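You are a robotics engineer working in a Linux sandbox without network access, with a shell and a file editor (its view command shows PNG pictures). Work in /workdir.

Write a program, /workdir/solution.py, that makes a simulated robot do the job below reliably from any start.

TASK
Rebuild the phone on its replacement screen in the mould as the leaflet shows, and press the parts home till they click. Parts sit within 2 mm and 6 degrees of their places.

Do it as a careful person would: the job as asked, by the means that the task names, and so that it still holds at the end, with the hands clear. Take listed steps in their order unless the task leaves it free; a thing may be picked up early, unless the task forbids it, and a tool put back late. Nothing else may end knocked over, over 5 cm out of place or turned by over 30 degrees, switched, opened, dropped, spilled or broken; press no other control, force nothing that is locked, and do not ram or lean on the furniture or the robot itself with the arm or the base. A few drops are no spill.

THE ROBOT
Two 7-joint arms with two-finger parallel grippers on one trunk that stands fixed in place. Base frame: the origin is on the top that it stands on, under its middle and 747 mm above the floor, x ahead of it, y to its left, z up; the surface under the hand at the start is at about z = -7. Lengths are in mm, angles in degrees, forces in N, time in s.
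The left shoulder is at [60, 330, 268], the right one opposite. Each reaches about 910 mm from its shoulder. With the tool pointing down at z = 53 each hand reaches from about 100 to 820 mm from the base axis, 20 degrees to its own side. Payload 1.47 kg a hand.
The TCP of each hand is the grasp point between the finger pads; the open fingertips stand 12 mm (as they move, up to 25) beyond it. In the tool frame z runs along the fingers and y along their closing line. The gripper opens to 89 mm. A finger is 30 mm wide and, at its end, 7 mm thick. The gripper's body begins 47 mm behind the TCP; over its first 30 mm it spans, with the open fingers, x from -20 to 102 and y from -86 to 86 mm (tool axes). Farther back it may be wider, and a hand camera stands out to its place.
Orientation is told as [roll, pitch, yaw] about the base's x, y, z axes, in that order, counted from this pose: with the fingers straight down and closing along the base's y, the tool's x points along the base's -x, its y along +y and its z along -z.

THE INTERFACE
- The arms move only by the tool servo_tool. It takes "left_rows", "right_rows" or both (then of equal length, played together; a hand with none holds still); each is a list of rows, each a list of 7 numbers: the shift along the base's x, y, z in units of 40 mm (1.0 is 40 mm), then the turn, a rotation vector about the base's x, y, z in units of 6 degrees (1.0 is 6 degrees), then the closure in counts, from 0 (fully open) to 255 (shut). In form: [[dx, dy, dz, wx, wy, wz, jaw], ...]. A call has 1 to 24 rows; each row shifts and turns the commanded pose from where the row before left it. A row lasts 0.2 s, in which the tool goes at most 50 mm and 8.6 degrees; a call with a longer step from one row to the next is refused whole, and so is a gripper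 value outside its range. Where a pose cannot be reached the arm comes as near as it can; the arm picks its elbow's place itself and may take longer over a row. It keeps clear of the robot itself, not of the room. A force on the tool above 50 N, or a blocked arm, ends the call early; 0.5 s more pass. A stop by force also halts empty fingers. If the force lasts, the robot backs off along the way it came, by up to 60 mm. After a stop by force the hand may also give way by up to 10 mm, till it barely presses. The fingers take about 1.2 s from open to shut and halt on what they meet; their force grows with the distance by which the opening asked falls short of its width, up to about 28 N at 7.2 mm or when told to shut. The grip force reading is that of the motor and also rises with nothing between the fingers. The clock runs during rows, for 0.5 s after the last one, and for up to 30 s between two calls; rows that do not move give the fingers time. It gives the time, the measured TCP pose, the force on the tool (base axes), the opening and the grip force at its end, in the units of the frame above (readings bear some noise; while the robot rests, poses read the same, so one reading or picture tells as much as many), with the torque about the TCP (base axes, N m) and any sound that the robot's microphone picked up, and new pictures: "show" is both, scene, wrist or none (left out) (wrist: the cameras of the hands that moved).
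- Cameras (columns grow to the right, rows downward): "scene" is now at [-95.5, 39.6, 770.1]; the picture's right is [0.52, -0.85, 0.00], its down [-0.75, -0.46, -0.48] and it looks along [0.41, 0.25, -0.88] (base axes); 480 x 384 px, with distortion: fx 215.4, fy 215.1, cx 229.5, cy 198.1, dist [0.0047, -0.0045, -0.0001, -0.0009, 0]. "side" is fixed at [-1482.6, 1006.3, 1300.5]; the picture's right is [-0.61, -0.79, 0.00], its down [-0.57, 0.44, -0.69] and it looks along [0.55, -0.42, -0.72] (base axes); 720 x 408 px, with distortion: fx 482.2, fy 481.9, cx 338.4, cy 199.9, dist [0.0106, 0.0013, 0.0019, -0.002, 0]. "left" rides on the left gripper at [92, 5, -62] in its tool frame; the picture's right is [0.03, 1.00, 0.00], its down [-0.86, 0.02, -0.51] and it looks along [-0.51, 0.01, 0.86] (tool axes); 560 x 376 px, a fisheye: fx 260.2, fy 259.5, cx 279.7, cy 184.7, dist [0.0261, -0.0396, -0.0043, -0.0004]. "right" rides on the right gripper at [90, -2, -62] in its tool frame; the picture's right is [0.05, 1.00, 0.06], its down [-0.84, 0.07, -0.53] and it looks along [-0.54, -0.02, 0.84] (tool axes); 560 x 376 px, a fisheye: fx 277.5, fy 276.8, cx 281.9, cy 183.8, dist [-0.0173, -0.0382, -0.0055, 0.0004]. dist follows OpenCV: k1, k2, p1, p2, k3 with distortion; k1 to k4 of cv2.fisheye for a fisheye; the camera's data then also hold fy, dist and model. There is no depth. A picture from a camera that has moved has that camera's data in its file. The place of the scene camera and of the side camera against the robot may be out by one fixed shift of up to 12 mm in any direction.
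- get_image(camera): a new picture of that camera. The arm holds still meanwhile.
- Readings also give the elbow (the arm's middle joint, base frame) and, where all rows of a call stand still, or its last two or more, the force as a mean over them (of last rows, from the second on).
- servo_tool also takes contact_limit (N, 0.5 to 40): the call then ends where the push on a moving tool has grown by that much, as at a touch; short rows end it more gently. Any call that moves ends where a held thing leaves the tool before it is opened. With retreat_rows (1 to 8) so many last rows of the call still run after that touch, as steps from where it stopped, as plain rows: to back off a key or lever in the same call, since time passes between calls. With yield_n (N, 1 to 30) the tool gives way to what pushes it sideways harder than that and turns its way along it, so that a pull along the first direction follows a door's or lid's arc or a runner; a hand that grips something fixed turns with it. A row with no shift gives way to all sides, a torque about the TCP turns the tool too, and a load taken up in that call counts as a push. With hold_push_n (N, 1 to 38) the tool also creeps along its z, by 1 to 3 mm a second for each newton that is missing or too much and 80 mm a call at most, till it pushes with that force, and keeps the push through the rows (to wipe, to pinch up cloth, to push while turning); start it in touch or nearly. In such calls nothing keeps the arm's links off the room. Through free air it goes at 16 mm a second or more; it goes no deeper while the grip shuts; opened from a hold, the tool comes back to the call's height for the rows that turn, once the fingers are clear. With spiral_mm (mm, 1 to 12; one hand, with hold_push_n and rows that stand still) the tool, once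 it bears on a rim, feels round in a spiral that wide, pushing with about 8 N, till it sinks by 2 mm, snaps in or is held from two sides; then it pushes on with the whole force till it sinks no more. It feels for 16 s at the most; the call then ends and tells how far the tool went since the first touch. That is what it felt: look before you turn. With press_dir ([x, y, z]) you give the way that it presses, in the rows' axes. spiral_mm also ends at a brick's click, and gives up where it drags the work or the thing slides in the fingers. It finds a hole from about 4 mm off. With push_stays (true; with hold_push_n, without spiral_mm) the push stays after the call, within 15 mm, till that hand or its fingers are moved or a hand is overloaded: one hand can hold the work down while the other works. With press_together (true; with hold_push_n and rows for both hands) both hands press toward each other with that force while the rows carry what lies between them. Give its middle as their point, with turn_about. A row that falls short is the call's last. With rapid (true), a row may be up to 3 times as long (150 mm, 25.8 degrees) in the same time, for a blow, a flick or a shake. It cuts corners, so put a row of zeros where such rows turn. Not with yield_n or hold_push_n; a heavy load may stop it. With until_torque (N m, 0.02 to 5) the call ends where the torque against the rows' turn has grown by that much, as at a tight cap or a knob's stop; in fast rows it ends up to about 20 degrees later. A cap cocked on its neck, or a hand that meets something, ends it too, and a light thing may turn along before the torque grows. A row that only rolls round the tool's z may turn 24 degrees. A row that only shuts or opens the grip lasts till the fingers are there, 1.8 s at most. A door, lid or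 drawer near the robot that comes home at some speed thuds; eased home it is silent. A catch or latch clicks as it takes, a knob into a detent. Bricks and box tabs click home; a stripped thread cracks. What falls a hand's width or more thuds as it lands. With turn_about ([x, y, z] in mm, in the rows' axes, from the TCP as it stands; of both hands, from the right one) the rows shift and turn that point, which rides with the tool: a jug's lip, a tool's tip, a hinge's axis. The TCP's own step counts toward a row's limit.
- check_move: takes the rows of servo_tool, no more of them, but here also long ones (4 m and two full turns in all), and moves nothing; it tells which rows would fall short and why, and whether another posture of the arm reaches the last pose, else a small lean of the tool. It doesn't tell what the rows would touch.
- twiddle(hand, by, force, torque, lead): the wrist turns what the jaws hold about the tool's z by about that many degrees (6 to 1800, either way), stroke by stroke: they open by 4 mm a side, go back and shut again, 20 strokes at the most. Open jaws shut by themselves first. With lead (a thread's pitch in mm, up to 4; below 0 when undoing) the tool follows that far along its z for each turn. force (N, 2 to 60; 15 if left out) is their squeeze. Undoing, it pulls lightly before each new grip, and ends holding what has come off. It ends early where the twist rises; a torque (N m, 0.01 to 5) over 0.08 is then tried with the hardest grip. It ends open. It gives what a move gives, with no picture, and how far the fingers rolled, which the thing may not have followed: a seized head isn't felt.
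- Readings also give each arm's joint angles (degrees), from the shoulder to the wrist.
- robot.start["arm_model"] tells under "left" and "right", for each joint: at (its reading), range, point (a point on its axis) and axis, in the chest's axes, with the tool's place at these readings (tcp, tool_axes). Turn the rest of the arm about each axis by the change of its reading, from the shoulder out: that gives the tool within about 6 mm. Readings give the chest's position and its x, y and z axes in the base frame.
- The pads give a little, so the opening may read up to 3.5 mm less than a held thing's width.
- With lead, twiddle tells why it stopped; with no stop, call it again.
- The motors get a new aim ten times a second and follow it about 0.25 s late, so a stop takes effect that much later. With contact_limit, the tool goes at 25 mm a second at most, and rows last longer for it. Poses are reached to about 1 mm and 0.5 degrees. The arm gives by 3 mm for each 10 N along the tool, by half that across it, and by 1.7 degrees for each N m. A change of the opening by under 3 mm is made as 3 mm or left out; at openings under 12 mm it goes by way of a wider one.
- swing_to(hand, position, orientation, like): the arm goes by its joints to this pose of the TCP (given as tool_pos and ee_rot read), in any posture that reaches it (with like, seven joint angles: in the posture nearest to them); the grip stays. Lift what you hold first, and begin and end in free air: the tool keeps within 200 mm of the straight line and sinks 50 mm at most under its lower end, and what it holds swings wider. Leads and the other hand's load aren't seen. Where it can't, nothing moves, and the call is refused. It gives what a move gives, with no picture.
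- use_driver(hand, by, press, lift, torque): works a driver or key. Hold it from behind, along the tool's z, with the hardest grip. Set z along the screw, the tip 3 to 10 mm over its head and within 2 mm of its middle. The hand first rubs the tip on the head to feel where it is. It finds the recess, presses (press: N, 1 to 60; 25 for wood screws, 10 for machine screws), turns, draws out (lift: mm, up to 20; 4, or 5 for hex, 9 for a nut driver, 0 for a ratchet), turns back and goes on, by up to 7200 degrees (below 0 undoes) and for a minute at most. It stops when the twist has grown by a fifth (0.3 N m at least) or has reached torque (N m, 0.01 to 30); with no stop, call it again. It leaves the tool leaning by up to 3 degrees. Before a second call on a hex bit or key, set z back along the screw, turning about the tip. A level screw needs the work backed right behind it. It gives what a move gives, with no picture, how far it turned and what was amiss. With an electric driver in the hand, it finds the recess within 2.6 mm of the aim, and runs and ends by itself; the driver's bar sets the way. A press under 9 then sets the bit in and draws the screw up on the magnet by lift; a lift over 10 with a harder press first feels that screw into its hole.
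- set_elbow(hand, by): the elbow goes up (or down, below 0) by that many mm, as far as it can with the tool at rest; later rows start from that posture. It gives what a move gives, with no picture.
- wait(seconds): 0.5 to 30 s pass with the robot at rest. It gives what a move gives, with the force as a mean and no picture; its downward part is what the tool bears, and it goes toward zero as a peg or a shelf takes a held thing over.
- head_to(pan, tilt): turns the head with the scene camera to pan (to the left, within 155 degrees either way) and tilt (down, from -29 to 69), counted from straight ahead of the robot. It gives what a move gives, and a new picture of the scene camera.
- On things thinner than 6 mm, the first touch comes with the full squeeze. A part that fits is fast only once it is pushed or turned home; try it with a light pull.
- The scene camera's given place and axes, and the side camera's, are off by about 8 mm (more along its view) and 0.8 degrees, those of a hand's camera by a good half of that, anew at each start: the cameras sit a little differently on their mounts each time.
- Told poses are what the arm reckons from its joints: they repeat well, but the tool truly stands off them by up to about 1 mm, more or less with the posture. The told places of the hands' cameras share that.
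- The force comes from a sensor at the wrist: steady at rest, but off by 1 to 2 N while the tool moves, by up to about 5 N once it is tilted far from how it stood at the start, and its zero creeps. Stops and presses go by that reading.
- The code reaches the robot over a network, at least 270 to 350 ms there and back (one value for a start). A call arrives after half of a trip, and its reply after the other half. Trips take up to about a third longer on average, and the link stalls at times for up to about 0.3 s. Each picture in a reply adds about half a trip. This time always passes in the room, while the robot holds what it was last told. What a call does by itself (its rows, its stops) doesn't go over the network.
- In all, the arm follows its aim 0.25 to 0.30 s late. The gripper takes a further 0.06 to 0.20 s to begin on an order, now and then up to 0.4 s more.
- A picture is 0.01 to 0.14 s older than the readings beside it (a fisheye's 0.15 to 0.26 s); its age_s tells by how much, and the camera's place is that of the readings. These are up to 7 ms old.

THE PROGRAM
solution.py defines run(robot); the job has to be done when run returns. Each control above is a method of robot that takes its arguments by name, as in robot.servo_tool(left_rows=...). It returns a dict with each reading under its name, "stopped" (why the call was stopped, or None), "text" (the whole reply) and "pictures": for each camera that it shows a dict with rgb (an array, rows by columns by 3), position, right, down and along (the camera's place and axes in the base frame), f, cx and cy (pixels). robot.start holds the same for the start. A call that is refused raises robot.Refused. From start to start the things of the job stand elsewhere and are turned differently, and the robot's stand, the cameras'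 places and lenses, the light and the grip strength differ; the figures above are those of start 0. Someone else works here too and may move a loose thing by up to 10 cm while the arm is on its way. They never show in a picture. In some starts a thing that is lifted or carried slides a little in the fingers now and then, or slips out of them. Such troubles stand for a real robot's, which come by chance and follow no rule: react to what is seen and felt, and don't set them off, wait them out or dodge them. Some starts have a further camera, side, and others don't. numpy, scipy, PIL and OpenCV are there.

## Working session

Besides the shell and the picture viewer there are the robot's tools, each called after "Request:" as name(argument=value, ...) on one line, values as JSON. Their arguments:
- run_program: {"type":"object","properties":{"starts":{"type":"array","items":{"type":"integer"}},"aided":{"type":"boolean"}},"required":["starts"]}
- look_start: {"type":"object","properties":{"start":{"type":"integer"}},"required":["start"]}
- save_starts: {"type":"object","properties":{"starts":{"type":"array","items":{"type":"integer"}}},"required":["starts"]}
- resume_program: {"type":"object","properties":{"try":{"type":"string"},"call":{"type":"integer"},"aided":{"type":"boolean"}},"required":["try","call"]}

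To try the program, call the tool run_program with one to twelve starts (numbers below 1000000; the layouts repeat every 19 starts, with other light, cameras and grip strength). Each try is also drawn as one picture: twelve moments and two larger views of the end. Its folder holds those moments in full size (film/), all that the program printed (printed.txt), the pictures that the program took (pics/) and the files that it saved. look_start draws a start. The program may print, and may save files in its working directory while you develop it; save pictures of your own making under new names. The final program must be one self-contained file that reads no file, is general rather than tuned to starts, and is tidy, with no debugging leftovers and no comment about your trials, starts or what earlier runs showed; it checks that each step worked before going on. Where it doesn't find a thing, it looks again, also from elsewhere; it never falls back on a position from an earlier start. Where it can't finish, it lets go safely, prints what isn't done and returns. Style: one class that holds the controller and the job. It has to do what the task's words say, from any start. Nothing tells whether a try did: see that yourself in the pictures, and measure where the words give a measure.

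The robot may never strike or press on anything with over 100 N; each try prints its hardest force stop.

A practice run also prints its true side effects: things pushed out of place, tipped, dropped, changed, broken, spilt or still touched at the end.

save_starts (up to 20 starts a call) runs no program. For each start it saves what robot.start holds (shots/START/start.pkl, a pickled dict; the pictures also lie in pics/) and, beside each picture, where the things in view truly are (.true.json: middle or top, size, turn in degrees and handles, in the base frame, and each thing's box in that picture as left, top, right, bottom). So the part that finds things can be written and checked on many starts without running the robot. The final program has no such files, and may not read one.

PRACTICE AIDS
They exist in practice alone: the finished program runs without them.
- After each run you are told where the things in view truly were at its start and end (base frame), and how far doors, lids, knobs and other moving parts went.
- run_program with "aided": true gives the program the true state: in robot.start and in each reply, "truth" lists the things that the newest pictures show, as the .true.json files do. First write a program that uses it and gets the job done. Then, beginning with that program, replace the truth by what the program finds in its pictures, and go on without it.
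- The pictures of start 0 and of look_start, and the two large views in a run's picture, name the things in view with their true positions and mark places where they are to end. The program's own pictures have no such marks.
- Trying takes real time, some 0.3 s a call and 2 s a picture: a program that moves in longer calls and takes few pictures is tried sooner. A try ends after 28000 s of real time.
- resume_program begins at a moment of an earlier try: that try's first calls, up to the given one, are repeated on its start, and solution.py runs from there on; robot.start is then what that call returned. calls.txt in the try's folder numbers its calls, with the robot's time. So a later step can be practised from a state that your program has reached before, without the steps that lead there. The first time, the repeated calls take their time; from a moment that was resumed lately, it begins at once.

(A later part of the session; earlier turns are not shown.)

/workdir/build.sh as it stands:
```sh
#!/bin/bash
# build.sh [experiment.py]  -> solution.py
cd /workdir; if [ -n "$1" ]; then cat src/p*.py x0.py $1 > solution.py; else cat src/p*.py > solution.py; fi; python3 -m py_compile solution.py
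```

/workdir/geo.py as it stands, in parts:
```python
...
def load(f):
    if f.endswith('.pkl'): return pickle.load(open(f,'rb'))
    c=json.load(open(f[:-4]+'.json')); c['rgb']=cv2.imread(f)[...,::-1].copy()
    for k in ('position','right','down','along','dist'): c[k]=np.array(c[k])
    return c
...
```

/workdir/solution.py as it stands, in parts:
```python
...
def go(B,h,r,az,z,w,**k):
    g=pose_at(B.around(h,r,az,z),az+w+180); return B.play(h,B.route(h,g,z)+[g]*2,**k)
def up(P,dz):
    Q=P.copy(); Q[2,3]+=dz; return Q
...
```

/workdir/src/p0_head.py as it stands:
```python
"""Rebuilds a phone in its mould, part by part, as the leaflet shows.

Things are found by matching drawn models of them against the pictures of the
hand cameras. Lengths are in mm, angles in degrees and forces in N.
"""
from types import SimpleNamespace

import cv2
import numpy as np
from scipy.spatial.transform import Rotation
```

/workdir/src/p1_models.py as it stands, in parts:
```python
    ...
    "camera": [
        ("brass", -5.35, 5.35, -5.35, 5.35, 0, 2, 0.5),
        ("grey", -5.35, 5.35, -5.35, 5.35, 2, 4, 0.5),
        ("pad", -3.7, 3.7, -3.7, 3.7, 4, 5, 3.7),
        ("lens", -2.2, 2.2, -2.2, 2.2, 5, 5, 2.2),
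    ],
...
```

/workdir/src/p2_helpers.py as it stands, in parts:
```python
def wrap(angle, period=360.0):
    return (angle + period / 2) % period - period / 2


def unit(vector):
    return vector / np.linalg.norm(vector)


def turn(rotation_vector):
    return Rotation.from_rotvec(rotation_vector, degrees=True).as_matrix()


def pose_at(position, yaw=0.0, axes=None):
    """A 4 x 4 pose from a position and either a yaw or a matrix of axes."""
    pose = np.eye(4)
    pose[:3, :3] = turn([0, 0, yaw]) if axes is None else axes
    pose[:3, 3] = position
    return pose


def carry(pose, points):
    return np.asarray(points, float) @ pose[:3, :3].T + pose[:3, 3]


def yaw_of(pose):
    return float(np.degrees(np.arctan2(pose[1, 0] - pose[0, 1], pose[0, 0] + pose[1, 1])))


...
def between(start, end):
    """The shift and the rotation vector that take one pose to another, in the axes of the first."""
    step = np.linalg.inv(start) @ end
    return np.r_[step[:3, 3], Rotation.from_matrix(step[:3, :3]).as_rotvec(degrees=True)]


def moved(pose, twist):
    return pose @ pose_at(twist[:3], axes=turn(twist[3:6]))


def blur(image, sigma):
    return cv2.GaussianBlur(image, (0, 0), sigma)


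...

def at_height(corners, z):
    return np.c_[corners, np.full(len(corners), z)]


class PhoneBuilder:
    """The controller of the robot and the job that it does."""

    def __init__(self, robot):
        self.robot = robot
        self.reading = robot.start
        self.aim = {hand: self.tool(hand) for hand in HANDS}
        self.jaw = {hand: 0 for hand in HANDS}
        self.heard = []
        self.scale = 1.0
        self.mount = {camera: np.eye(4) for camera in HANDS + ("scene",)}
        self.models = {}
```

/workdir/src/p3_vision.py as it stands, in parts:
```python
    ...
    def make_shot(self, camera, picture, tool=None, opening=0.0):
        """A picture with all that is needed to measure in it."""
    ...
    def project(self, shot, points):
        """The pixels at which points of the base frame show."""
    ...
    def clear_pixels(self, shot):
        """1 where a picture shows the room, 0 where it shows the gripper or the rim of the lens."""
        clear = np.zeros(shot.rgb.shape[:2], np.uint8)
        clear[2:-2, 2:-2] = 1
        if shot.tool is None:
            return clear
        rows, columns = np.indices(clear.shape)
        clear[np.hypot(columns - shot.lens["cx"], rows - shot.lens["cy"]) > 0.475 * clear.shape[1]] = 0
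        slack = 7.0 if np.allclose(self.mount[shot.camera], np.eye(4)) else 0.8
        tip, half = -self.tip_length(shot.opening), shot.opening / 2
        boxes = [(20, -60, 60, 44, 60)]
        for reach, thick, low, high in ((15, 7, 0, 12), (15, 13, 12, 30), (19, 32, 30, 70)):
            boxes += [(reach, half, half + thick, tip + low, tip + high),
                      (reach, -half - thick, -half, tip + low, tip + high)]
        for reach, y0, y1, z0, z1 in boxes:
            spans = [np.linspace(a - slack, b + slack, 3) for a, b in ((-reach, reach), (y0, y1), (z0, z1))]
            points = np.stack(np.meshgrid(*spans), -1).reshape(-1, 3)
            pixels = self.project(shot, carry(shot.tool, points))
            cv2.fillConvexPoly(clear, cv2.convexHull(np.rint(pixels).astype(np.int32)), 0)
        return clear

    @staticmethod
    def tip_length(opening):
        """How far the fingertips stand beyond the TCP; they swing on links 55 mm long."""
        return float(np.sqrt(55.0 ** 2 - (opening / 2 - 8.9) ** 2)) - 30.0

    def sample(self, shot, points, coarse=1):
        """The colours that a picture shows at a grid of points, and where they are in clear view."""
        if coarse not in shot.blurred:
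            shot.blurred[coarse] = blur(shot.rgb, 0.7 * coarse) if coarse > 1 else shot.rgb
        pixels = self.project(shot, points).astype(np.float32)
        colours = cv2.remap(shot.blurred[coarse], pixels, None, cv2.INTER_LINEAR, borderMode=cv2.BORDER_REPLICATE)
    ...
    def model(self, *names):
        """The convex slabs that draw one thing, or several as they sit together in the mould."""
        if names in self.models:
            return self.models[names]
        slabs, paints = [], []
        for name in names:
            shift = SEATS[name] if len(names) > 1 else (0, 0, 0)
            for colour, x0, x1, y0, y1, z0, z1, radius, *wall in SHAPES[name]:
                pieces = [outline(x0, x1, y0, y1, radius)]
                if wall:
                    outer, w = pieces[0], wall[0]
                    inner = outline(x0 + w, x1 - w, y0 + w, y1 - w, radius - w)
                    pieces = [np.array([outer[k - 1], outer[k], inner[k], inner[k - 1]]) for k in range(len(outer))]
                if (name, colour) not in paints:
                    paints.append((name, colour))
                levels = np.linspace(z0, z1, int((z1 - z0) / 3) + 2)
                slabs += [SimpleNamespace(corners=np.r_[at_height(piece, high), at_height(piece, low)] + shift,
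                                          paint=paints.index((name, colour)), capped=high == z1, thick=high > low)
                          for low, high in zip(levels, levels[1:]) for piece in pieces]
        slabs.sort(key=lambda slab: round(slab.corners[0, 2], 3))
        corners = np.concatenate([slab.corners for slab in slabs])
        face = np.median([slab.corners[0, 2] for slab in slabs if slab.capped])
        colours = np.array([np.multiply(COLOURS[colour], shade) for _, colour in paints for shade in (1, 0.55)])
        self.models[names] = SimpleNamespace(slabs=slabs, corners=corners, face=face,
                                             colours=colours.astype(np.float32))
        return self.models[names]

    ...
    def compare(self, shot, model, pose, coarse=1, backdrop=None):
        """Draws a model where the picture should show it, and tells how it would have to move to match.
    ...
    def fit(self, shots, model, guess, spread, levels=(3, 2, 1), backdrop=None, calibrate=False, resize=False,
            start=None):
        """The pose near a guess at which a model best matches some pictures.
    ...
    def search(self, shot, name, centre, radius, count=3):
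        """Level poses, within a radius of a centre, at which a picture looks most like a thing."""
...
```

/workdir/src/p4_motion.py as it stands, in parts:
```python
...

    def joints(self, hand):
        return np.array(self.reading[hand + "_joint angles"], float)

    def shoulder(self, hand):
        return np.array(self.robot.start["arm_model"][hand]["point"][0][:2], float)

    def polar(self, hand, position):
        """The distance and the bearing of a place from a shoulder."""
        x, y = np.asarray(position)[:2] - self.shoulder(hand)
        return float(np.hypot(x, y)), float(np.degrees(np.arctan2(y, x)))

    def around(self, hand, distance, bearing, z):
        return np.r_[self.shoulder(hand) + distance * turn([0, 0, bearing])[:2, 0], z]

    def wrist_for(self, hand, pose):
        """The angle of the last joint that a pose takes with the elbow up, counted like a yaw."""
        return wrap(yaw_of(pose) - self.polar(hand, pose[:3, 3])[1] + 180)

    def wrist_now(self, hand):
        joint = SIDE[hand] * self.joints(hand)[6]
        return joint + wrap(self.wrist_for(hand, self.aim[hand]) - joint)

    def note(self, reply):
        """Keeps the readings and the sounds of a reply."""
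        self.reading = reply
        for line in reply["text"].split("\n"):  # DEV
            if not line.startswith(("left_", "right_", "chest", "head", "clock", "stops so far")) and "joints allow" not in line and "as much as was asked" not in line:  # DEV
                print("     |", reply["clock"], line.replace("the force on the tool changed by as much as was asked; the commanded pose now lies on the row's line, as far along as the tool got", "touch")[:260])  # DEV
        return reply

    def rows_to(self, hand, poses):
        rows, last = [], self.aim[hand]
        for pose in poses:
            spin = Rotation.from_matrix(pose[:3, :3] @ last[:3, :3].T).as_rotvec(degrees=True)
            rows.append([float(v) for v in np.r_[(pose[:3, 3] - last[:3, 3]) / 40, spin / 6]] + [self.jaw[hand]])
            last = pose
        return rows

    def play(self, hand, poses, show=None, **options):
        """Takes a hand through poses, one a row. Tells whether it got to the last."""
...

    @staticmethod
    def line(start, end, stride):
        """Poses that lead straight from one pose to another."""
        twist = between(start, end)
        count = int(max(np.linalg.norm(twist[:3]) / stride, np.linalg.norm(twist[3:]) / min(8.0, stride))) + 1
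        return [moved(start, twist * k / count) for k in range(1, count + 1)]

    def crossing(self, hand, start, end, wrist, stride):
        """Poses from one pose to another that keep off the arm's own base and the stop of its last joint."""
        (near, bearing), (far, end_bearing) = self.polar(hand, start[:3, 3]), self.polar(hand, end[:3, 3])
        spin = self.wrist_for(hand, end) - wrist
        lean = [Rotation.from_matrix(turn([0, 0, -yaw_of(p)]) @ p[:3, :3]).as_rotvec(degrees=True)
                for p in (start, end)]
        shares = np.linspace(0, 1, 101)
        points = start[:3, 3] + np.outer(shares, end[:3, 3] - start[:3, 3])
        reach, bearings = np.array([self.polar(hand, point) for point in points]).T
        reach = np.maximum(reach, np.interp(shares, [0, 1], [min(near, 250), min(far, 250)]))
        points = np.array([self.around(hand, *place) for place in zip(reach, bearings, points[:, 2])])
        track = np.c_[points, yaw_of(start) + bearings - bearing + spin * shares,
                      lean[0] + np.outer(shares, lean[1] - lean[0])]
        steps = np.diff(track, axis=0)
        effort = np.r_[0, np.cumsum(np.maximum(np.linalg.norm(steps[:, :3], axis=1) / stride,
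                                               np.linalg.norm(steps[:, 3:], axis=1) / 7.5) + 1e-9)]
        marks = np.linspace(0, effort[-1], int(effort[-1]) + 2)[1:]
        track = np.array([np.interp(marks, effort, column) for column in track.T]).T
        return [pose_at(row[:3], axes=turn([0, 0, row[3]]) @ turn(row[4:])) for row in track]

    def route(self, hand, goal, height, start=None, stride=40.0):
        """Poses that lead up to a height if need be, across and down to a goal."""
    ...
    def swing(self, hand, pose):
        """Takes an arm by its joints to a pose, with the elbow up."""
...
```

```bash
cd /workdir && cat e.py | head -60; head -c 2500 runs/024_start8/printed.txt; python3 - <<'E'
import pickle
d=pickle.load(open('/workdir/shots/8/start.pkl','rb'))
print(d.keys()); print(d['arm_model']['left'])
E
```

```text
CAL={'left':([276.737, -144.034, 17.315,-89.413],[0.244, -0.573, -1.718, 0.186, 0.555, 0.525]),'right':([276.133, -143.883, 17.315,-88.95],[2.131, -3.56, 4.135, -0.145, 0.099, 0.088])}
GUESS={'screen':(301,-339,-173),'earpiece':(330,107,45),'motor':(325,224,41),'frame':(308,-434,-173),'main board':(247,149,36),'camera':(380,153,-117),'socket board':(280,60,19),'loudspeaker':(229,6,71),'battery':(170,77,47),'shield':(284,188,33),'cover':(317,-525,-176)}
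def setup(robot):
    B=PhoneBuilder(robot); B.scale=.996; B.M={}
    for h in HANDS:
        B.mount[h]=moved(np.eye(4),np.array(CAL[h][1])); B.M[h]=pose_at(CAL[h][0][:3],CAL[h][0][3]); B.jaw[h]=int(round(255*(1-B.opening(h)/88.8)))
        B.aim[h]=B.tool(h)
    return B
def rel(B,h,n):
    t=TR.get(NAMES[n]); 
    return (carry(np.linalg.inv(B.M[h]),t['centre']).round(1).tolist(),round(wrap(t['yaw']-yaw_of(B.M[h]))),t['tilt'],(np.array(t['foot_top_z'])-17.3).round(1).tolist()) if t else None
def pick(B,h,n,gyaw,off,lift=0.0):
    """gyaw: tool yaw in the part's frame; off: TCP in the part's frame; lift: tips above the part's bottom"""
    tag=n.replace(' ','_'); x,y,yaw=GUESS[n]; P=pose_at([x,y,8 if n=='cover' else 11],yaw); m=B.model(n); seat=B.M[h]@pose_at(np.multiply(SEATS[n],B.scale))
    gyaw=min((gyaw,gyaw+180),key=lambda g:max(abs(B.wrist_for(h,p@pose_at([0,0,0],g))) for p in (P,seat)))
    loc=m.corners*B.scale@turn([0,0,gyaw]); width=np.ptp(loc[:,1]); jaws(B,h,88.8)
    w=B.wrist_for(h,P@pose_at([0,0,0],gyaw)); d=-np.sign(w)
    shots=[look(B,h,P@pose_at([0,0,z],gyaw+dy)@pose_at([u,0,0]),f'{tag}_v{i}',70) for i,(dy,u,z) in enumerate(((170*d,20,55),(85*d,50,55),(0,20,55)))]
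    r=B.fit(shots,m,P,[3,3,3,.01,.01,3]); print(n,'found',pp(r.pose),round(r.likeness,2),r.doubt[:3],'guess',pp(P)); P=r.pose
    G=pose_at([*off,lift+B.tip_length(width)],gyaw); g=P@G
    jaws(B,h,max(width+12,16)); B.play(h,B.line(B.aim[h],up(g,6),15)+[up(g,6)]*2)
    B.aim[h]=B.tool(h); B.play(h,B.line(B.aim[h],g,1.5)+[g]*4,contact_limit=3,show='wrist'); keep(B,h,tag+'_pre'); print(' down',between(g,B.tool(h)))
    B.jaw[h]=255; B.play(h,[g]*6,show='wrist'); keep(B,h,tag+'_grip'); print(' grip',round(width,1),B.opening(h),B.reading[h+'_finger_force'],B.reading[h+'_force'],between(g,B.tool(h)))
    G=np.linalg.inv(P)@B.tool(h); assert B.opening(h)>width-4
    s=look(B,h,up(g,25),tag+'_held'); r=B.fit([s],m,B.tool(h)@np.linalg.inv(G),[2,2,.01,.01,.01,2],levels=(2,1))
    print(' held',between(B.tool(h)@np.linalg.inv(G),r.pose),round(r.likeness,2),r.visible,B.opening(h))
    G=np.linalg.inv(r.pose)@B.tool(h); print(' G',pp(G).round(2).tolist())
    return G
def place(B,h,n,G,stop=-2,err=(0,0,0)):
    tag=n.replace(' ','_'); seat=B.M[h]@pose_at(np.multiply(SEATS[n],B.scale))@pose_at([*err[:2],0],err[2]); g=seat@G; g=pose_at(g[:3,3],yaw_of(g))
    look(B,h,up(g,10),tag+'_above',60); print(' above',between(up(g,10),B.tool(h)),B.opening(h)); assert not B.reading['stopped']
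    B.play(h,B.line(B.aim[h],up(g,stop),1.0)+[up(g,stop)]*2,contact_limit=2,show='wrist'); keep(B,h,tag+'_down'); print(' down',between(g,B.tool(h)),B.reading[h+'_force'])
    jaws(B,h,max(B.opening(h)+7,13)); look(B,h,up(g,20),tag+'_left'); print(' left',rel(B,h,n))
def view(B,h,n,tag,below):
    seat=B.M[h]@pose_at(np.multiply(SEATS[n],B.scale)); az=B.polar(h,seat[:3,3])[1]; jaws(B,h,88.8); d=np.sign(B.wrist_now(h))
    shots=[look(B,h,pose_at(seat[:3,3]+[0,0,50],az+180+w)@pose_at([u,0,0]),f'{tag}_s{i}') for i,(w,u) in enumerate(((90*d,25),(0,50),(-90*d,25)))]
    r=B.fit(shots,B.model(n),seat,[2,2,2,3,3,3],levels=(2,1),backdrop=(B.model('mould',*below),B.M[h])); print(' sits',between(seat,r.pose),round(r.likeness,2),rel(B,h,n))
def press(B,h,n,yaw,off,top=42):
    seat=B.M[h]@pose_at(np.multiply(SEATS[n],B.scale)); g=min((seat@pose_at([*off,36],a) for a in (yaw,yaw+180)),key=lambda p:abs(B.wrist_for(h,p)))
    jaws(B,h,0); B.play(h,B.route(h,g,0)+[g]*3); B.play(h,B.line(g,up(g,-16),1.0),contact_limit=2)
    print(' touch z',round(B.tool(h)[2,3]-17.315-24.6,2),end=' '); t=B.tool(h); r=unit(t[:2,3]-B.shoulder(h))
    for k in range(20):
        F=np.array(B.reading[h+'_force']); g=B.aim[h].copy(); g[:3,3]+=[*(F[:2]*0.15-r*0.6),-2]
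        B.play(h,[g]*2); F=np.array(B.reading[h+'_force'])
        print('%.0f/%.0f %.1f;'%(F[2],F[:2]@r,B.tool(h)[2,3]-t[2,3]),end=' ')
        if 'heard' in B.reading['text'] or F[2]>top: break
    print({k:v for k,v in B.reading.items() if 'hear' in k or 'sound' in k})
    B.play(h,B.line(B.aim[h],t,5)+B.line(t,up(t,25),10))
def run(robot):
    B=setup(robot); h='left'; truth(B); B.note=lambda r:setattr(B,'reading',r) or r
    jaws(B,h,88.8); look(B,h,pose_at([430,-40,120],60),'x')
    for n,off in (('shield',(0,0)),('main board',(-6,0)),('socket board',(0,0))):
        m=B.model(n)
        for a,rise,gap,sq in ((0,-2,8,99),(0,-2,3,1),(0,0,3,1),(90,-2,8,99),(90,-2,3,1),(90,0,3,1)):
            o=off if a==0 else (off[0],12*(n=='main board'))
            t=TR[NAMES[n]]; P=pose_at([*t['centre'][:2],-3.9],t['yaw'])
            if t['tilt']>5: print('tilted',t); break
            jaws(B,h,88.8); g=min((P@pose_at([*o,40],a+k) for k in (0,180)),key=lambda p:abs(wrap(yaw_of(p)-120)))
            r=B.fit([look(B,h,g@pose_at([30,0,10]),'x')],m,P,[3,3,.01,.01,.01,5]); P=r.pose
            g=min((P@pose_at([*o,30],a+k) for k in (0,180)),key=lambda p:abs(wrap(yaw_of(p)-120)))
[-86.3 -29.8  -1.7 121.4  -0.8  88.5  92.3] [51.9, 229.9, 548.0]
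     | 3.5 left hand out of reach, approached as far as the arm can: row 1
[-86.3 -29.8  -1.7 121.3  -0.8  88.5  92.2] [51.9, 229.9, 548.0] [ 0.35  0.58 -0.4  -0.1  -0.    0.  ]
[  39.   -30.     6.7  121.3    3.3   88.6 -103.6] [-23.0, -388.9, 548.1]
     | 8.0 right hand out of reach, approached as far as the arm can: row 1
[  39.   -30.     6.7  121.2    3.3   88.6 -103.6] [-23.0, -388.9, 548.1] [-0.33  0.57 -0.1   0.    0.    0.05]
[  0.6 -37.3  11.7 171.7  10.   45.4  -7. ]
     | 25.0 left hand out of reach, approached as far as the arm can: row 1
[  0.6 -37.3  11.7 171.7  10.   45.4  -7. ] [-76.9, 321.2, 532.1] [ 0.23  0.17 -0.4  -0.    0.1   0.1 ]
left hand would fall short: row 9, 10, 11, 12, 13, 14, 15, 16, 17, 18, 19, 20, 21, 22, 23 (row 9: joint 4 at its end (1 is at the shoulder); short by 5.0 mm and 0.0 degrees; no clear posture reaches the last pose from here) ['stopped', 'text', 'left hand would fall short', 'truth', 'pictures']
88.8 0 [(-90, (165, 't its ')), (-45, (170, 'ts end')), (0, (165, 't its ')), (45, (170, 'ts end')), (90, (170, 'ts end'))]
88.8 5 [(-90, (150, 'd meet')), (-45, (150, 'd meet')), (0, (150, 'd meet')), (45, (150, 'd meet')), (90, (150, 'd meet'))]
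88.8 10 [(-90, (140, 'd meet')), (-45, (125, 'd meet')), (0, (125, 'd meet')), (45, (125, 'd meet')), (90, (140, 'd meet'))]
88.8 15 [(-90, (130, 'd meet')), (-45, (115, 'd meet')), (0, 0), (45, (120, 'd meet')), (90, (135, 'd meet'))]
64 0 [(-90, (165, 't its ')), (-45, (170, 'ts end')), (0, (165, 't its ')), (45, (170, 'ts end')), (90, (170, 'ts end'))]
64 5 [(-90, (150, 'd meet')), (-45, (150, 'd meet')), (0, (150, 'd meet')), (45, (150, 'd meet')), (90, (150, 'd meet'))]
64 10 [(-90, (135, 'd meet')), (-45, (125, 'd meet')), (0, (125, 'd meet')), (45, (125, 'd meet')), (90, (135, 'd meet'))]
64 15 [(-90, (125, 'd meet')), (-45, (110, 'd meet')), (0, 0), (45, (110, 'd meet')), (90, (125, 'd meet'))]
30 0 [(-90, (165, 't its ')), (-45, (170, 'ts end')), (0, (165, 't its ')), (45, (170, 'ts end')), (90, (170, 'ts end'))]
30 5 [(-90, (150, 'd meet')), (-45, (150, 'd meet')), (0, (150, 'd meet')), (45, (150, 'd meet')), (90, (150, 'd meet'))]
30 10 [(-90, (130, 'd meet')), (-45, (125, 'd meet')), (0, (125, 'd meet')), (45, (125, 'd meet')), (90, (130, 'd meet'))]
30 15 [(-90, (120, 'd meet')), (-45, (100, 'd meet')), (0, 0), (45, (100, 'd meet')), (90, (120, 'd meet'))]
dict_keys(['stopped', 'text', 'clock', 'left_tool_pos', 'left_ee_rot', 'left_force', 'left_ft_torque', 'left_gripper_width', 'left_finger_force', 'left_joint angles', 'left_elbow', 'right_tool_pos', 'right_ee_rot', 'right_force', 'right_ft_torque', 'right_gripper_width', 'right_finger_force', 'right_joint angles', 'right_elbow', 'chest position', 'chest axes', 'head pan, tilt', 'pictures', 'arm_model'])
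{'at': [-87.55, -15.24, -1.08, 117.58, -0.28, 77.73, 91.49], 'range': [[-175.0, 175.0], [-116.0, 118.0], [-175.0, 175.0], [-3.0, 181.0], [-175.0, 175.0], [-95.0, 178.0], [-175.0, 175.0]], 'point': [[60.0, 330.0, 0.0], [60.0, 330.0, 0.0], [56.7, 253.1, 282.7], [57.9, 303.7, 296.5], [66.6, 654.8, 299.0], [66.6, 654.8, 299.0], [68.5, 730.6, 201.9]], 'axis': [[0.0, 0.0, -1.0], [-0.9991, 0.0428, 0.0], [0.0113, 0.2626, -0.9649], [-0.9997, 0.0247, -0.0049], [-0.0252, -0.9766, 0.2138], [-0.9997, 0.0258, -0.0002], [-0.0002, 0.0014, 1.0]], 'slides': [False, False, False, False, False, False, False], 'tcp': [68.6, 730.4, 52.1], 'tool_axes': [[-1.0, -0.0002, -0.0002], [-0.0002, 1.0, -0.0014], [0.0002, -0.0014, -1.0]]}
```

```bash
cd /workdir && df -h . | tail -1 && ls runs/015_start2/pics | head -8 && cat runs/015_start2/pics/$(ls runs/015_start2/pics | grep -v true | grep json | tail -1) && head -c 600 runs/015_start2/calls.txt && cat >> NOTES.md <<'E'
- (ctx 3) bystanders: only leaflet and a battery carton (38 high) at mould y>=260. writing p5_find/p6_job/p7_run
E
cat > src/p1b_consts.py <<'E'
SEATS = {
    "mould": (0, 0, 0), "screen": (0, 0, 0), "frame": (0, 0, 2.1), "main board": (40.2, 0, 3.3),
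    "camera": (50.4, 16.4, 3.3), "earpiece": (51.7, 0, 3.3), "socket board": (-47.3, 5.8, 3.3),
    "motor": (-46.8, -20, 3.3), "loudspeaker": (-47.3, 5.8, 5.4), "battery": (-6.8, 0, 3.3),
    "shield": (33.9, 0, 5.5), "cover": (0, 0, 5.4),
}
ORDER = ("screen", "frame", "main board", "camera", "earpiece", "socket board", "motor", "loudspeaker",
         "battery", "shield", "cover")
UNCLIPPED = ("screen", "earpiece", "motor")
SYMMETRY = {"camera": 90, "earpiece": 180, "motor": 1}

# The tool's yaw and place on a part, the width between the pads, and how far the tips go under the part's bottom.
GRIPS = {
    "screen": [(0, x, 0, 57, 3) for x in (0, -18, 18)],
    "frame": [(0, x, 0, 57, 1.7) for x in (0, -18, 18)],
    "main board": [(0, -15, 0, 51, 1.7), (90, -6.3, 9, 18.6, 1.7)],
    "camera": [(0, 0, 0, 10.7, 0.4), (90, 0, 0, 10.7, 0.4)],
    "earpiece": [(90, 0, -4, 7, 0.3), (0, 0, 0, 13.5, 0.3)],
    "socket board": [(90, 0, 0, 17.2, 1.7), (0, 0, 0, 34.8, 1.7)],
    "motor": [(90, 0, 7, 9.7, 0.3), (0, 0, 0, 9.7, 0.3)],
    "loudspeaker": [(0, 0, 0, 32.8, 0.7), (90, 0, 0, 17.2, 0.7)],
    "battery": [(0, 0, 0, 46.4, -0.3), (90, 0, 0, 58, -0.3)],
    "shield": [(90, 0, -4, 18.2, 1.5), (0, -8, 0, 50.4, 1.5)],
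    "cover": [(0, x, 0, 57, 0.8) for x in (0, -18, 18)],
}
# The yaw and the place of the shut fingers where they press a part and miss its neighbours.
PRESSES = {
    "frame": (0, -6, 0), "main board": (90, -6, 0), "camera": (0, -8, 0), "earpiece": (0, -10, 0),
    "socket board": (90, 0, 0), "motor": (90, 0, 8), "loudspeaker": (90, 0, 0), "shield": (90, 0, 0),
}

# Heights over the mould's pad.
MAT, PLATE, PEDESTAL, HOVER, CARRY = -21.0, -12.0, -6.5, 12.0, 20.0

HANDS = ("left", "right")
OTHER = {"left": "right", "right": "left"}
SIDE = {"left": 1, "right": -1}
FULL_OPENING = 88.8
FINGER_WIDTH, FINGER_END = 30.0, 7.0
WRIST_HEIGHT, NEAREST, FARTHEST = 210.0, 174.0, 715.0
MOUNT_SPREAD = (6.0, 6.0, 6.0, 0.5, 0.5, 0.5)
ARM_WOBBLE = (0.15, 0.15, 0.15, 0.06, 0.06, 0.06, 0.0)
LIKE, VERY_LIKE = 0.55, 0.75
LIGHT_PRESS, FULL_PRESS = 8.0, 37.0
E
python3 - <<'E'
import re
p='/workdir/src/p2_helpers.py'; s=open(p).read()
s=s.replace('''def blur(image, sigma):''','''def raised(pose, height):
    return pose_at((0, 0, height)) @ pose


def blur(image, sigma):''')
s=s.replace('''def at_height(corners, z):
    return np.c_[corners, np.full(len(corners), z)]
''','''def at_height(corners, z):
    return np.c_[corners, np.full(len(corners), z)]


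def lattice(low, high, counts):
    """Points that fill a box."""
    return np.stack(np.meshgrid(*map(np.linspace, low, high, counts)), -1).reshape(-1, 3)
''')
s=s.replace('''        self.heard = []
''','')
s+='''        self.mould = {}
        self.phone = np.eye(4)
        self.places = {}
        self.seated = []
        self.tried = []
        self.working = HANDS[0]
        self.records = []  # DEV
'''
open(p,'w').write(s)

p='/workdir/src/p3_vision.py'; s=open(p).read()
old=s[s.index("        for reach, y0, y1, z0, z1 in boxes:"):s.index("    @staticmethod\n    def tip_length")]
s=s.replace(old,'''        for reach, y0, y1, z0, z1 in boxes:
            self.blank(clear, shot, shot.tool, np.array([-reach, y0, z0]) - slack, np.array([reach, y1, z1]) + slack)
        return clear

    def blank(self, clear, shot, pose, low, high):
        """Takes the pixels that show a box out of the clear view."""
        pixels = self.project(shot, carry(pose, lattice(low, high, (5, 5, 2))))
        cv2.fillConvexPoly(clear, cv2.convexHull(np.rint(pixels).astype(np.int32)), 0)

    def without(self, shot, name, pose):
        """A picture less what a part hides in it."""
        rest = SimpleNamespace(**{**vars(shot), "clear": shot.clear.copy()})
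        corners = self.model(name).corners * self.scale
        self.blank(rest.clear, shot, pose, corners.min(0) - 1.5, corners.max(0) + 1.5)
        return rest

''')
s=s.replace('''        self.models[names] = SimpleNamespace(slabs=slabs, corners=corners, face=face,
''','''        boxes = np.array([(slab.corners.min(0), slab.corners.max(0)) for slab in slabs if slab.capped])
        self.models[names] = SimpleNamespace(slabs=slabs, corners=corners, face=face, boxes=boxes,
''')
open(p,'w').write(s)

p='/workdir/src/p4_motion.py'; s=open(p).read()
s=s.replace("[min(near, 250), min(far, 250)]","[min(near, 215), min(far, 215)]")
s=s.replace('''    def joints(self, hand):''','''    def force(self, hand):
        return np.array(self.reading[hand + "_force"], float)

    def joints(self, hand):''')
s+='''
    def jaws(self, hand, opening):
        jaw = int(round(255 * (1 - opening / FULL_OPENING)))
        if jaw != self.jaw[hand]:
            self.jaw[hand] = jaw
            self.play(hand, [self.aim[hand]] * 2)

    def feel(self, hand, goal, stride=1.0):
        """Moves a hand slowly toward a pose. Tells whether it touched something on the way."""
        return not self.play(hand, self.line(self.aim[hand], goal, stride) + [goal] * 2, contact_limit=2.0)

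    def travel(self, hand, goal, height=None, show=None):
        """Takes a hand to a pose, across at a height that clears the work, and lets it come to rest."""
        if height is None:
            pad = self.mould[hand][2, 3]
            height = pad + (150 if self.aim[hand][2, 3] > pad + 250 else 50)
        if not self.play(hand, self.route(hand, goal, height) + [goal] * (4 if show else 2), show):
            raise RuntimeError(f"the {hand} hand did not get to its goal: {self.reading['stopped']}")

    def look(self, hand, goal, height=None):
        self.travel(hand, goal, height, show="wrist")
        return self.make_shot(hand, self.reading["pictures"][hand], self.tool(hand), self.opening(hand))

    def depth(self, points):
        """How far places lie behind the mould, toward the leaflet and the wall."""
        return carry(np.linalg.inv(self.mould[self.working]), points)[..., 1]

    def strain(self, hand, pose):
        """How awkward a pose is for an arm; infinite where it is out of reach."""
        reach = self.polar(hand, carry(pose, (0, 0, WRIST_HEIGHT)))[0]
        room = self.polar(OTHER[hand], pose[:3, 3])[0]
        wrist = abs(self.wrist_for(hand, pose))
        if not NEAREST < reach < FARTHEST or room < 165 or wrist > 165:
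            return np.inf
        camera = self.depth(carry(pose, (-120, 0, 0)))
        excess = np.array([210 - reach, reach - 670, 215 - room, wrist - 120, camera - 130])
        return float(np.maximum(excess, 0) @ (0.04, 0.08, 0.06, 0.04, 0.02))

    def parking(self, hand, places):
        """The cost and the bearing of the best way to keep an arm clear of the other one's work at some places."""
        work = np.concatenate([np.linspace(self.shoulder(OTHER[hand]), place[:2], 8) for place in places])
        now = self.polar(hand, self.aim[hand][:3, 3])[1]
        deepest = max(200.0, self.depth(self.around(hand, 300, now, 0)) + 1)
        options = []
        for bearing in np.r_[now, np.arange(-110, 111, 10)]:
            arc = np.array([self.around(hand, 300, angle, 0) for angle in np.linspace(now, bearing, 10)])
            gap = np.linalg.norm(work - arc[-1, :2], axis=1).min()
            cost = max(0.0, 300 - gap) / 15 + max(0.0, self.depth(arc).max() - deepest) / 3
            options.append((cost + abs(bearing - now) / 1000, bearing))
        return min(options)

    def park(self, hand, bearing=None):
        """Lifts a hand high over the work and draws it in, with its elbow up."""
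        distance, now = self.polar(hand, self.aim[hand][:3, 3])
        wrist = float(np.clip(self.wrist_now(hand), -80, 80))
        stops = [(300, now if bearing is None else bearing, 470)]
        if self.aim[hand][2, 3] < 350:
            stops.insert(0, (float(np.clip(distance, 260, 560)), now, 370))
        for distance, angle, z in stops:
            goal = pose_at(self.around(hand, distance, angle, z), angle + 180 + wrist)
            if np.abs(between(self.aim[hand], goal)).max() > 5:
                self.play(hand, self.route(hand, goal, min(self.aim[hand][2, 3] + 115, 370) * (distance < 560)))
        if abs(self.joints(hand)[2]) > 25:
            self.swing(hand, goal)

    def make_room(self, hand, places):
        """Parks the other arm away from where a hand is going to work."""
        self.working = hand
        self.park(OTHER[hand], self.parking(OTHER[hand], places)[1])
        if abs(self.joints(hand)[2]) > 40:
            self.park(hand)
'''
open(p,'w').write(s)
E
cat > src/p5_find.py <<'E'

    # ---- Finding things ----

    def record(self, tag, name, shots, **more):  # DEV
        import pickle  # DEV
        hand = shots[0].camera  # DEV
        self.records.append(dict(tag=tag, name=name, hand=hand, mount=self.mount[hand].copy(), scale=self.scale, clock=self.reading["clock"], mould=self.mould.get(hand), phone=self.phone.copy(), seated=list(self.seated), truth=self.reading.get("truth"),  # DEV
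                                 shots=[dict(lens={k: v for k, v in s.lens.items() if k != "rgb"}, tool=s.tool, opening=s.opening, total=int(s.lens["rgb"].sum())) for s in shots], **more))  # DEV
        pickle.dump(self.records, open("records.pkl", "wb"))  # DEV

    def view(self, hand, target, wrist, height=55.0, offset=35.0):
        """A picture of a place from a height, with the camera on the side that an angle of the wrist gives."""
        yaw = self.polar(hand, target)[1] + 180 + wrist
        position = target + turn([0, 0, yaw]) @ (offset, 0, height)
        position[2] = max(position[2], self.mould[hand][2, 3] + 48)
        for arm, nearest, farthest in ((OTHER[hand], 225, np.inf), (hand, 200, 680)):
            distance, bearing = self.polar(arm, position)
            position = self.around(arm, np.clip(distance, nearest, farthest), bearing, position[2])
        return self.look(hand, pose_at(position, yaw))

    def two_views(self, hand, target):
        side = 1 if self.wrist_now(hand) > 0 else -1
        return [self.view(hand, target, side * wrist) for wrist in (80, -80)]

    def nearer_hand(self, place):
        return min(HANDS, key=lambda hand: self.polar(hand, place)[0])

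    def find_mould(self):
        """Finds the mould roughly with the head camera, turning the head and the arms aside if need be."""
        picture = self.robot.start["pictures"]["scene"]
        for pan, bearing in ((0, 10), (35, -20), (-35, 40), (0, 60), (None, None)):
            shot = self.make_shot("scene", picture)
            for peak in self.search(shot, "mould", np.array([280, 0, 15.0]), 520, 4):
                match = self.fit([shot], self.model("mould"), peak.pose, (20, 20, 0.01, 0.01, 0.01, 10), (1, 1))
                print("scene", match.pose[:3, 3].round(), round(yaw_of(match.pose)), round(match.likeness, 2))  # DEV
                if match.likeness > VERY_LIKE:
                    self.mould = {hand: match.pose.copy() for hand in HANDS}
                    return
            if pan is not None:
                for hand in HANDS:
                    self.park(hand, SIDE[hand] * bearing)
                picture = self.note(self.robot.head_to(pan=pan, tilt=62))["pictures"]["scene"]
        raise RuntimeError("the mould was not found")

    def calibrate(self, hand):
        """Measures the mould, its size and the place of a hand's camera together, from all round and by touch."""
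        model, centre = self.model("mould"), self.mould[hand][:3, 3].copy()
        self.make_room(hand, [centre])
        self.jaws(hand, FULL_OPENING)
        side = 1 if self.wrist_now(hand) > 0 else -1
        shots = [self.view(hand, centre, side * wrist, height, offset) for wrist, height, offset in
                 ((135, 110, 10), (85, 60, 30), (30, 130, 20), (-30, 60, 10), (-85, 100, 35), (-135, 60, 10))]
        matches = [self.fit([shot], model, peak.pose, (10, 10, 10, 0.01, 0.01, 8), (6, 3))
                   for shot in shots for peak in self.search(shot, "mould", centre, 60, 1)]
        print("cal", hand, [round(m.likeness, 2) for m in matches], end=" ")  # DEV
        if not matches:
            raise RuntimeError(f"the {hand} hand does not see the mould")
        match = max(matches, key=lambda match: match.likeness)
        for levels in ((8, 4, 2), (1,)):
            match = self.fit(shots, model, match.pose, (12, 12, 12, 0.01, 0.01, 5), levels, calibrate=True, resize=True)
            for shot in shots:
                shot.clear = self.clear_pixels(shot)
        if match.likeness < LIKE:
            self.mount[hand] = np.eye(4)
            raise RuntimeError(f"the {hand} hand does not see the mould")
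        self.mould[hand] = match.pose
        error = self.pad_height(hand) - match.pose[2, 3]
        self.mould[hand] = raised(match.pose, error)
        self.mount[hand][:3, 3] += shots[0].told[2, :3] * error
        print(self.mould[hand][:3, 3].round(2), round(yaw_of(match.pose), 2), between(np.eye(4), self.mount[hand]).round(2), round(self.scale, 4), round(match.likeness, 2))  # DEV
        self.record("cal", "mould", shots, pose=self.mould[hand])  # DEV

    def pad_height(self, hand):
        """Feels how high the mould's pad is, or its plate where the pad is too near the arm's base."""
        spots = [(self.mould[hand] @ pose_at((0, y * self.scale, 50), yaw), level)
                 for y, level in ((0, 0.0), (43, PLATE), (-43, PLATE)) for yaw in (0, 180)]
        above, level = min(spots, key=lambda spot: self.strain(hand, spot[0]) - spot[1])
        self.jaws(hand, 0)
        self.travel(hand, self.leaned_in_reach(hand, above))
        above = self.aim[hand]
        if not self.feel(hand, raised(above, level - 42), 2.0):
            raise RuntimeError(f"the {hand} hand does not feel the mould")
        self.play(hand, [raised(self.tool(hand), 4)] * 3)
        self.feel(hand, raised(self.aim[hand], -9), 0.7)
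        height = self.fingertips(self.tool(hand), 0)[:, 2].min() - level * self.scale
        self.travel(hand, above)
        return height

    def survey(self, names, spots):
        """Looks down from over some spots beside the mould, and notes where parts seem to lie."""
        best = {}
        for x, y in spots:
            centre = carry(self.mould[self.working], (x, y, PEDESTAL))
            hand = self.nearer_hand(centre)
            self.make_room(hand, [centre])
            self.jaws(hand, FULL_OPENING)
            shot = self.view(hand, centre, 0 if self.polar(hand, centre)[0] < 250 else self.wrist_now(hand).clip(-80, 80), 170, -10)
            self.record("survey", None, [shot], centre=centre)  # DEV
            for name in names:
                for peak in self.search(shot, name, centre, 170, 2):
                    match = self.fit([shot], self.model(name), peak.pose, (5, 5, 0.01, 0.01, 0.01, 10), (2, 1))
                    if match.likeness * match.visible > best.get(name, 0.45):
                        best[name], self.places[name] = match.likeness * match.visible, match.pose
        print("survey", {n: (round(best[n], 2), *self.places[n][:2, 3].round().astype(int).tolist(), round(yaw_of(self.places[n]))) for n in best})  # DEV
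        return best

    def backdrop(self, hand, pose):
        """What lies under a part that is at the mould."""
        if np.linalg.norm(pose[:3, 3] - self.mould[hand][:3, 3]) < 150:
            return self.model("mould", *self.seated), self.mould[hand] @ self.phone
        return None

    def seat(self, hand, name):
        return self.mould[hand] @ self.phone @ pose_at(np.multiply(SEATS[name], self.scale))

    def measure_phone(self, hand, shots):
        """Measures the mould anew, and where the phone lies in its play."""
        built = self.model("mould", *self.seated)
        whole = self.fit(shots, built, self.mould[hand], (1, 1, 0.2, 0.01, 0.01, 0.5), (3, 2))
        if whole.likeness < LIKE:
            print("   mould unlike", round(whole.likeness, 2))  # DEV
            return
        self.mould[hand] = whole.pose
        if "frame" in self.seated:
            phone = self.fit(shots, self.model(*self.seated), whole.pose @ self.phone, (0.7, 0.7, 0.01, 0.01, 0.01, 0.7),
                             (2, 1), (self.model("mould"), whole.pose))
            self.phone = np.linalg.inv(whole.pose) @ phone.pose

    def settle_fit(self, shots, name, guess, spread, backdrop, tilt=(12, 12)):
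        """Fits a part at the slope of a guess, or at another slope where that matches clearly better."""
        model = self.model(name)
        levels = (3, 2, 1) if np.ptp(model.corners[:, :2], axis=0).min() > 15 else (2, 1)
        level = self.fit(shots, model, guess, (*spread[:3], 0.01, 0.01, spread[3]), levels, backdrop)
        sloping = self.fit(shots, model, guess, (*spread[:3], *tilt, spread[3]), (2, 1), backdrop, start=level.pose)
        return sloping if sloping.likeness > level.likeness + 0.03 else level

    def pick_out(self, shots, name, guess, backdrop):
        """The best match of a part anywhere near a guess in two pictures, at any height."""
        model, matches = self.model(name), []
        pad = self.mould[shots[0].camera][2, 3]
        for shot, other in (shots, shots[::-1]):
            eye = self.eye(shot)[:3, 3]
            for peak in self.search(shot, name, guess[:3, 3], 110, 2):
                ray = peak.pose[:3, 3] - eye
                poses = [pose_at(eye + ray * (pad + z - eye[2]) / ray[2], yaw_of(peak.pose))
                         for z in np.arange(MAT, HOVER, 3.0)]
                pose = max(poses, key=lambda pose: self.compare(other, model, pose, 3).likeness)
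                matches.append(self.settle_fit(shots, name, pose, (4, 4, 4, 12), backdrop))
        return matches

    def locate(self, hand, name):
        """Measures a part from close by. Tells whether it is about where it was thought to be."""
        guess = pose_at(self.places[name][:3, 3], yaw_of(self.places[name]))
        self.make_room(hand, [guess[:3, 3], self.mould[hand][:3, 3]])
        shots = self.two_views(hand, guess[:3, 3])
        if self.backdrop(hand, guess):
            self.measure_phone(hand, [self.without(shot, name, guess) for shot in shots])
        backdrop = self.backdrop(hand, guess)
        matches = [self.settle_fit(shots, name, guess @ pose_at((0, 0, 0), yaw), (4, 4, 4, 12), backdrop)
                   for yaw in ((0,) if name in SYMMETRY else (0, 180))]
        if max(match.likeness for match in matches) < VERY_LIKE:
            matches += self.pick_out(shots, name, guess, backdrop)
        best = max(matches, key=lambda match: match.likeness * match.visible)
        print(" locate", name, hand, [round(m.likeness, 2) for m in matches], "off guess", between(guess, best.pose).round(1), "z", round(best.pose[2, 3] - self.mould[hand][2, 3], 2))  # DEV
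        self.record("locate", name, shots, guess=guess, pose=best.pose, likeness=best.likeness)  # DEV
        if best.likeness * best.visible < LIKE:
            self.look_round(name, self.places.pop(name)[:3, 3])
            return False
        self.places[name] = best.pose
        return np.linalg.norm(best.pose[:2, 3] - guess[:2, 3]) < 25

    def look_round(self, name, last=None):
        """Looks for a lost part round its last place, then all over the mat."""
        if last is not None:
            x, y, _ = carry(np.linalg.inv(self.mould[self.working]), last)
            if self.survey([name], [(x + step, min(y, 60)) for step in (-40, 40)]).get(name, 0) > VERY_LIKE:
                return
        if not self.survey([name], [(x, y) for x in range(-450, 451, 150) for y in (-90, 60)]):
            raise RuntimeError(f"the {name} was not found")
E
cat > src/p6_job.py <<'E'

    # ---- Planning a grip ----

    def fingertips(self, tool, opening, slack=0.0):
        """Points on the ends of both fingers, and within some slack round them."""
        reach, z = FINGER_WIDTH / 2 + slack / 4, -self.tip_length(opening)
        tip = lattice((-reach, opening / 2 + 0.3, z), (reach, opening / 2 + FINGER_END + slack, z), (21, 9, 1))
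        return carry(tool, np.r_[tip, tip * (1, -1, 1)])

    def overlap(self, points, model, pose):
        """How far some points would have to rise to be clear of a thing."""
        local = carry(np.linalg.inv(pose), points)[:, None] / self.scale
        low, high = model.boxes[:, 0], model.boxes[:, 1]
        over = ((local[..., :2] > low[:, :2]) & (local[..., :2] < high[:, :2])).all(-1)
        return float(np.max((high[:, 2] - local[..., 2]) * over, initial=0.0)) * self.scale

    def leaned_in_reach(self, hand, pose):
        """A pose leaned about its fingertips away from the arm's base, as far as the arm needs there."""
        reach, bearing = self.polar(hand, carry(pose, (0, 0, WRIST_HEIGHT)))
        angle = np.degrees(max(0.0, NEAREST + 2 - reach) / (WRIST_HEIGHT + 20))
        pivot = carry(pose, (0, 0, -22))
        return pose_at(pivot, axes=turn(turn([0, 0, bearing])[:, 1] * angle)) @ pose_at(-pivot) @ pose

    def release_pose(self, hand, name, grip, width):
        """The lowest pose that holds a part over its seat and touches nothing, and the part's fall from there."""
        seat = self.seat(hand, name)
        tool = self.leaned_in_reach(hand, seat @ grip)
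        part = tool @ np.linalg.inv(grip)
        tool[:2, 3] += seat[:2, 3] - part[:2, 3]
        lift = max(seat[2, 3] - carry(part, self.model(name).corners * self.scale)[:, 2].min(),
                   self.overlap(self.fingertips(tool, width, 2.5), *self.backdrop(hand, seat)))
        return raised(tool, lift), part[2, 3] + lift - seat[2, 3]

    def grip_pose(self, name, grip, flip, pitch, roll):
        """The tool's pose in a part's axes for one of its grips, leaned so that both pads still hold it."""
        yaw, x, y, width, depth = grip
        tips = pose_at((x * self.scale, y * self.scale, -depth), yaw + flip)
        if pitch:
            way = np.sign(pitch)
            span = way * carry(np.linalg.inv(tips), self.model(name).corners * self.scale)[:, 0]
            sink = min(np.ptp(span), 12) / 2 * np.tan(np.radians(abs(pitch)))
            corner = (way * min(span.max() + 1, FINGER_WIDTH / 2), 0, -sink)
            tips = tips @ pose_at(corner, axes=turn([0, pitch, 0])) @ pose_at((-way * FINGER_WIDTH / 2, 0, 0))
        sink = width / 2 * np.tan(np.radians(abs(roll)))
        return moved(tips, (0, 0, -sink, roll, 0, 0)) @ pose_at((0, 0, self.tip_length(width * self.scale)))

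    def ways(self, hand, name):
        """The ways in which a hand can take a part to its seat, the best first."""
        place, seat = self.places[name], self.seat(hand, name)
        size = np.ptp(self.model(name).corners, axis=0)
        fallen = abs(place[2, 3] - self.mould[hand][2, 3] - PEDESTAL) > 4.5
        parking = self.parking(OTHER[hand], [place[:3, 3], seat[:3, 3]])[0]
        leans = [(pitch, roll) for pitch in (0, 4, -4, 8, -8, 12, -12, 16, -16, 20, -20) for roll in (0, 4, -4)]
        found = []
        for rank, grip in enumerate(GRIPS[name]):
            width = grip[3] * self.scale
            flimsy = fallen and size[2] < 2.5 and grip[3] > size[:2].min() + 1
            for flip in (0, 180):
                holds = [(self.grip_pose(name, grip, flip, *lean), lean) for lean in leans]
                for spin in range(0, 360, max(SYMMETRY.get(name, 360), 30)):
                    turned = place @ pose_at((0, 0, 0), spin)
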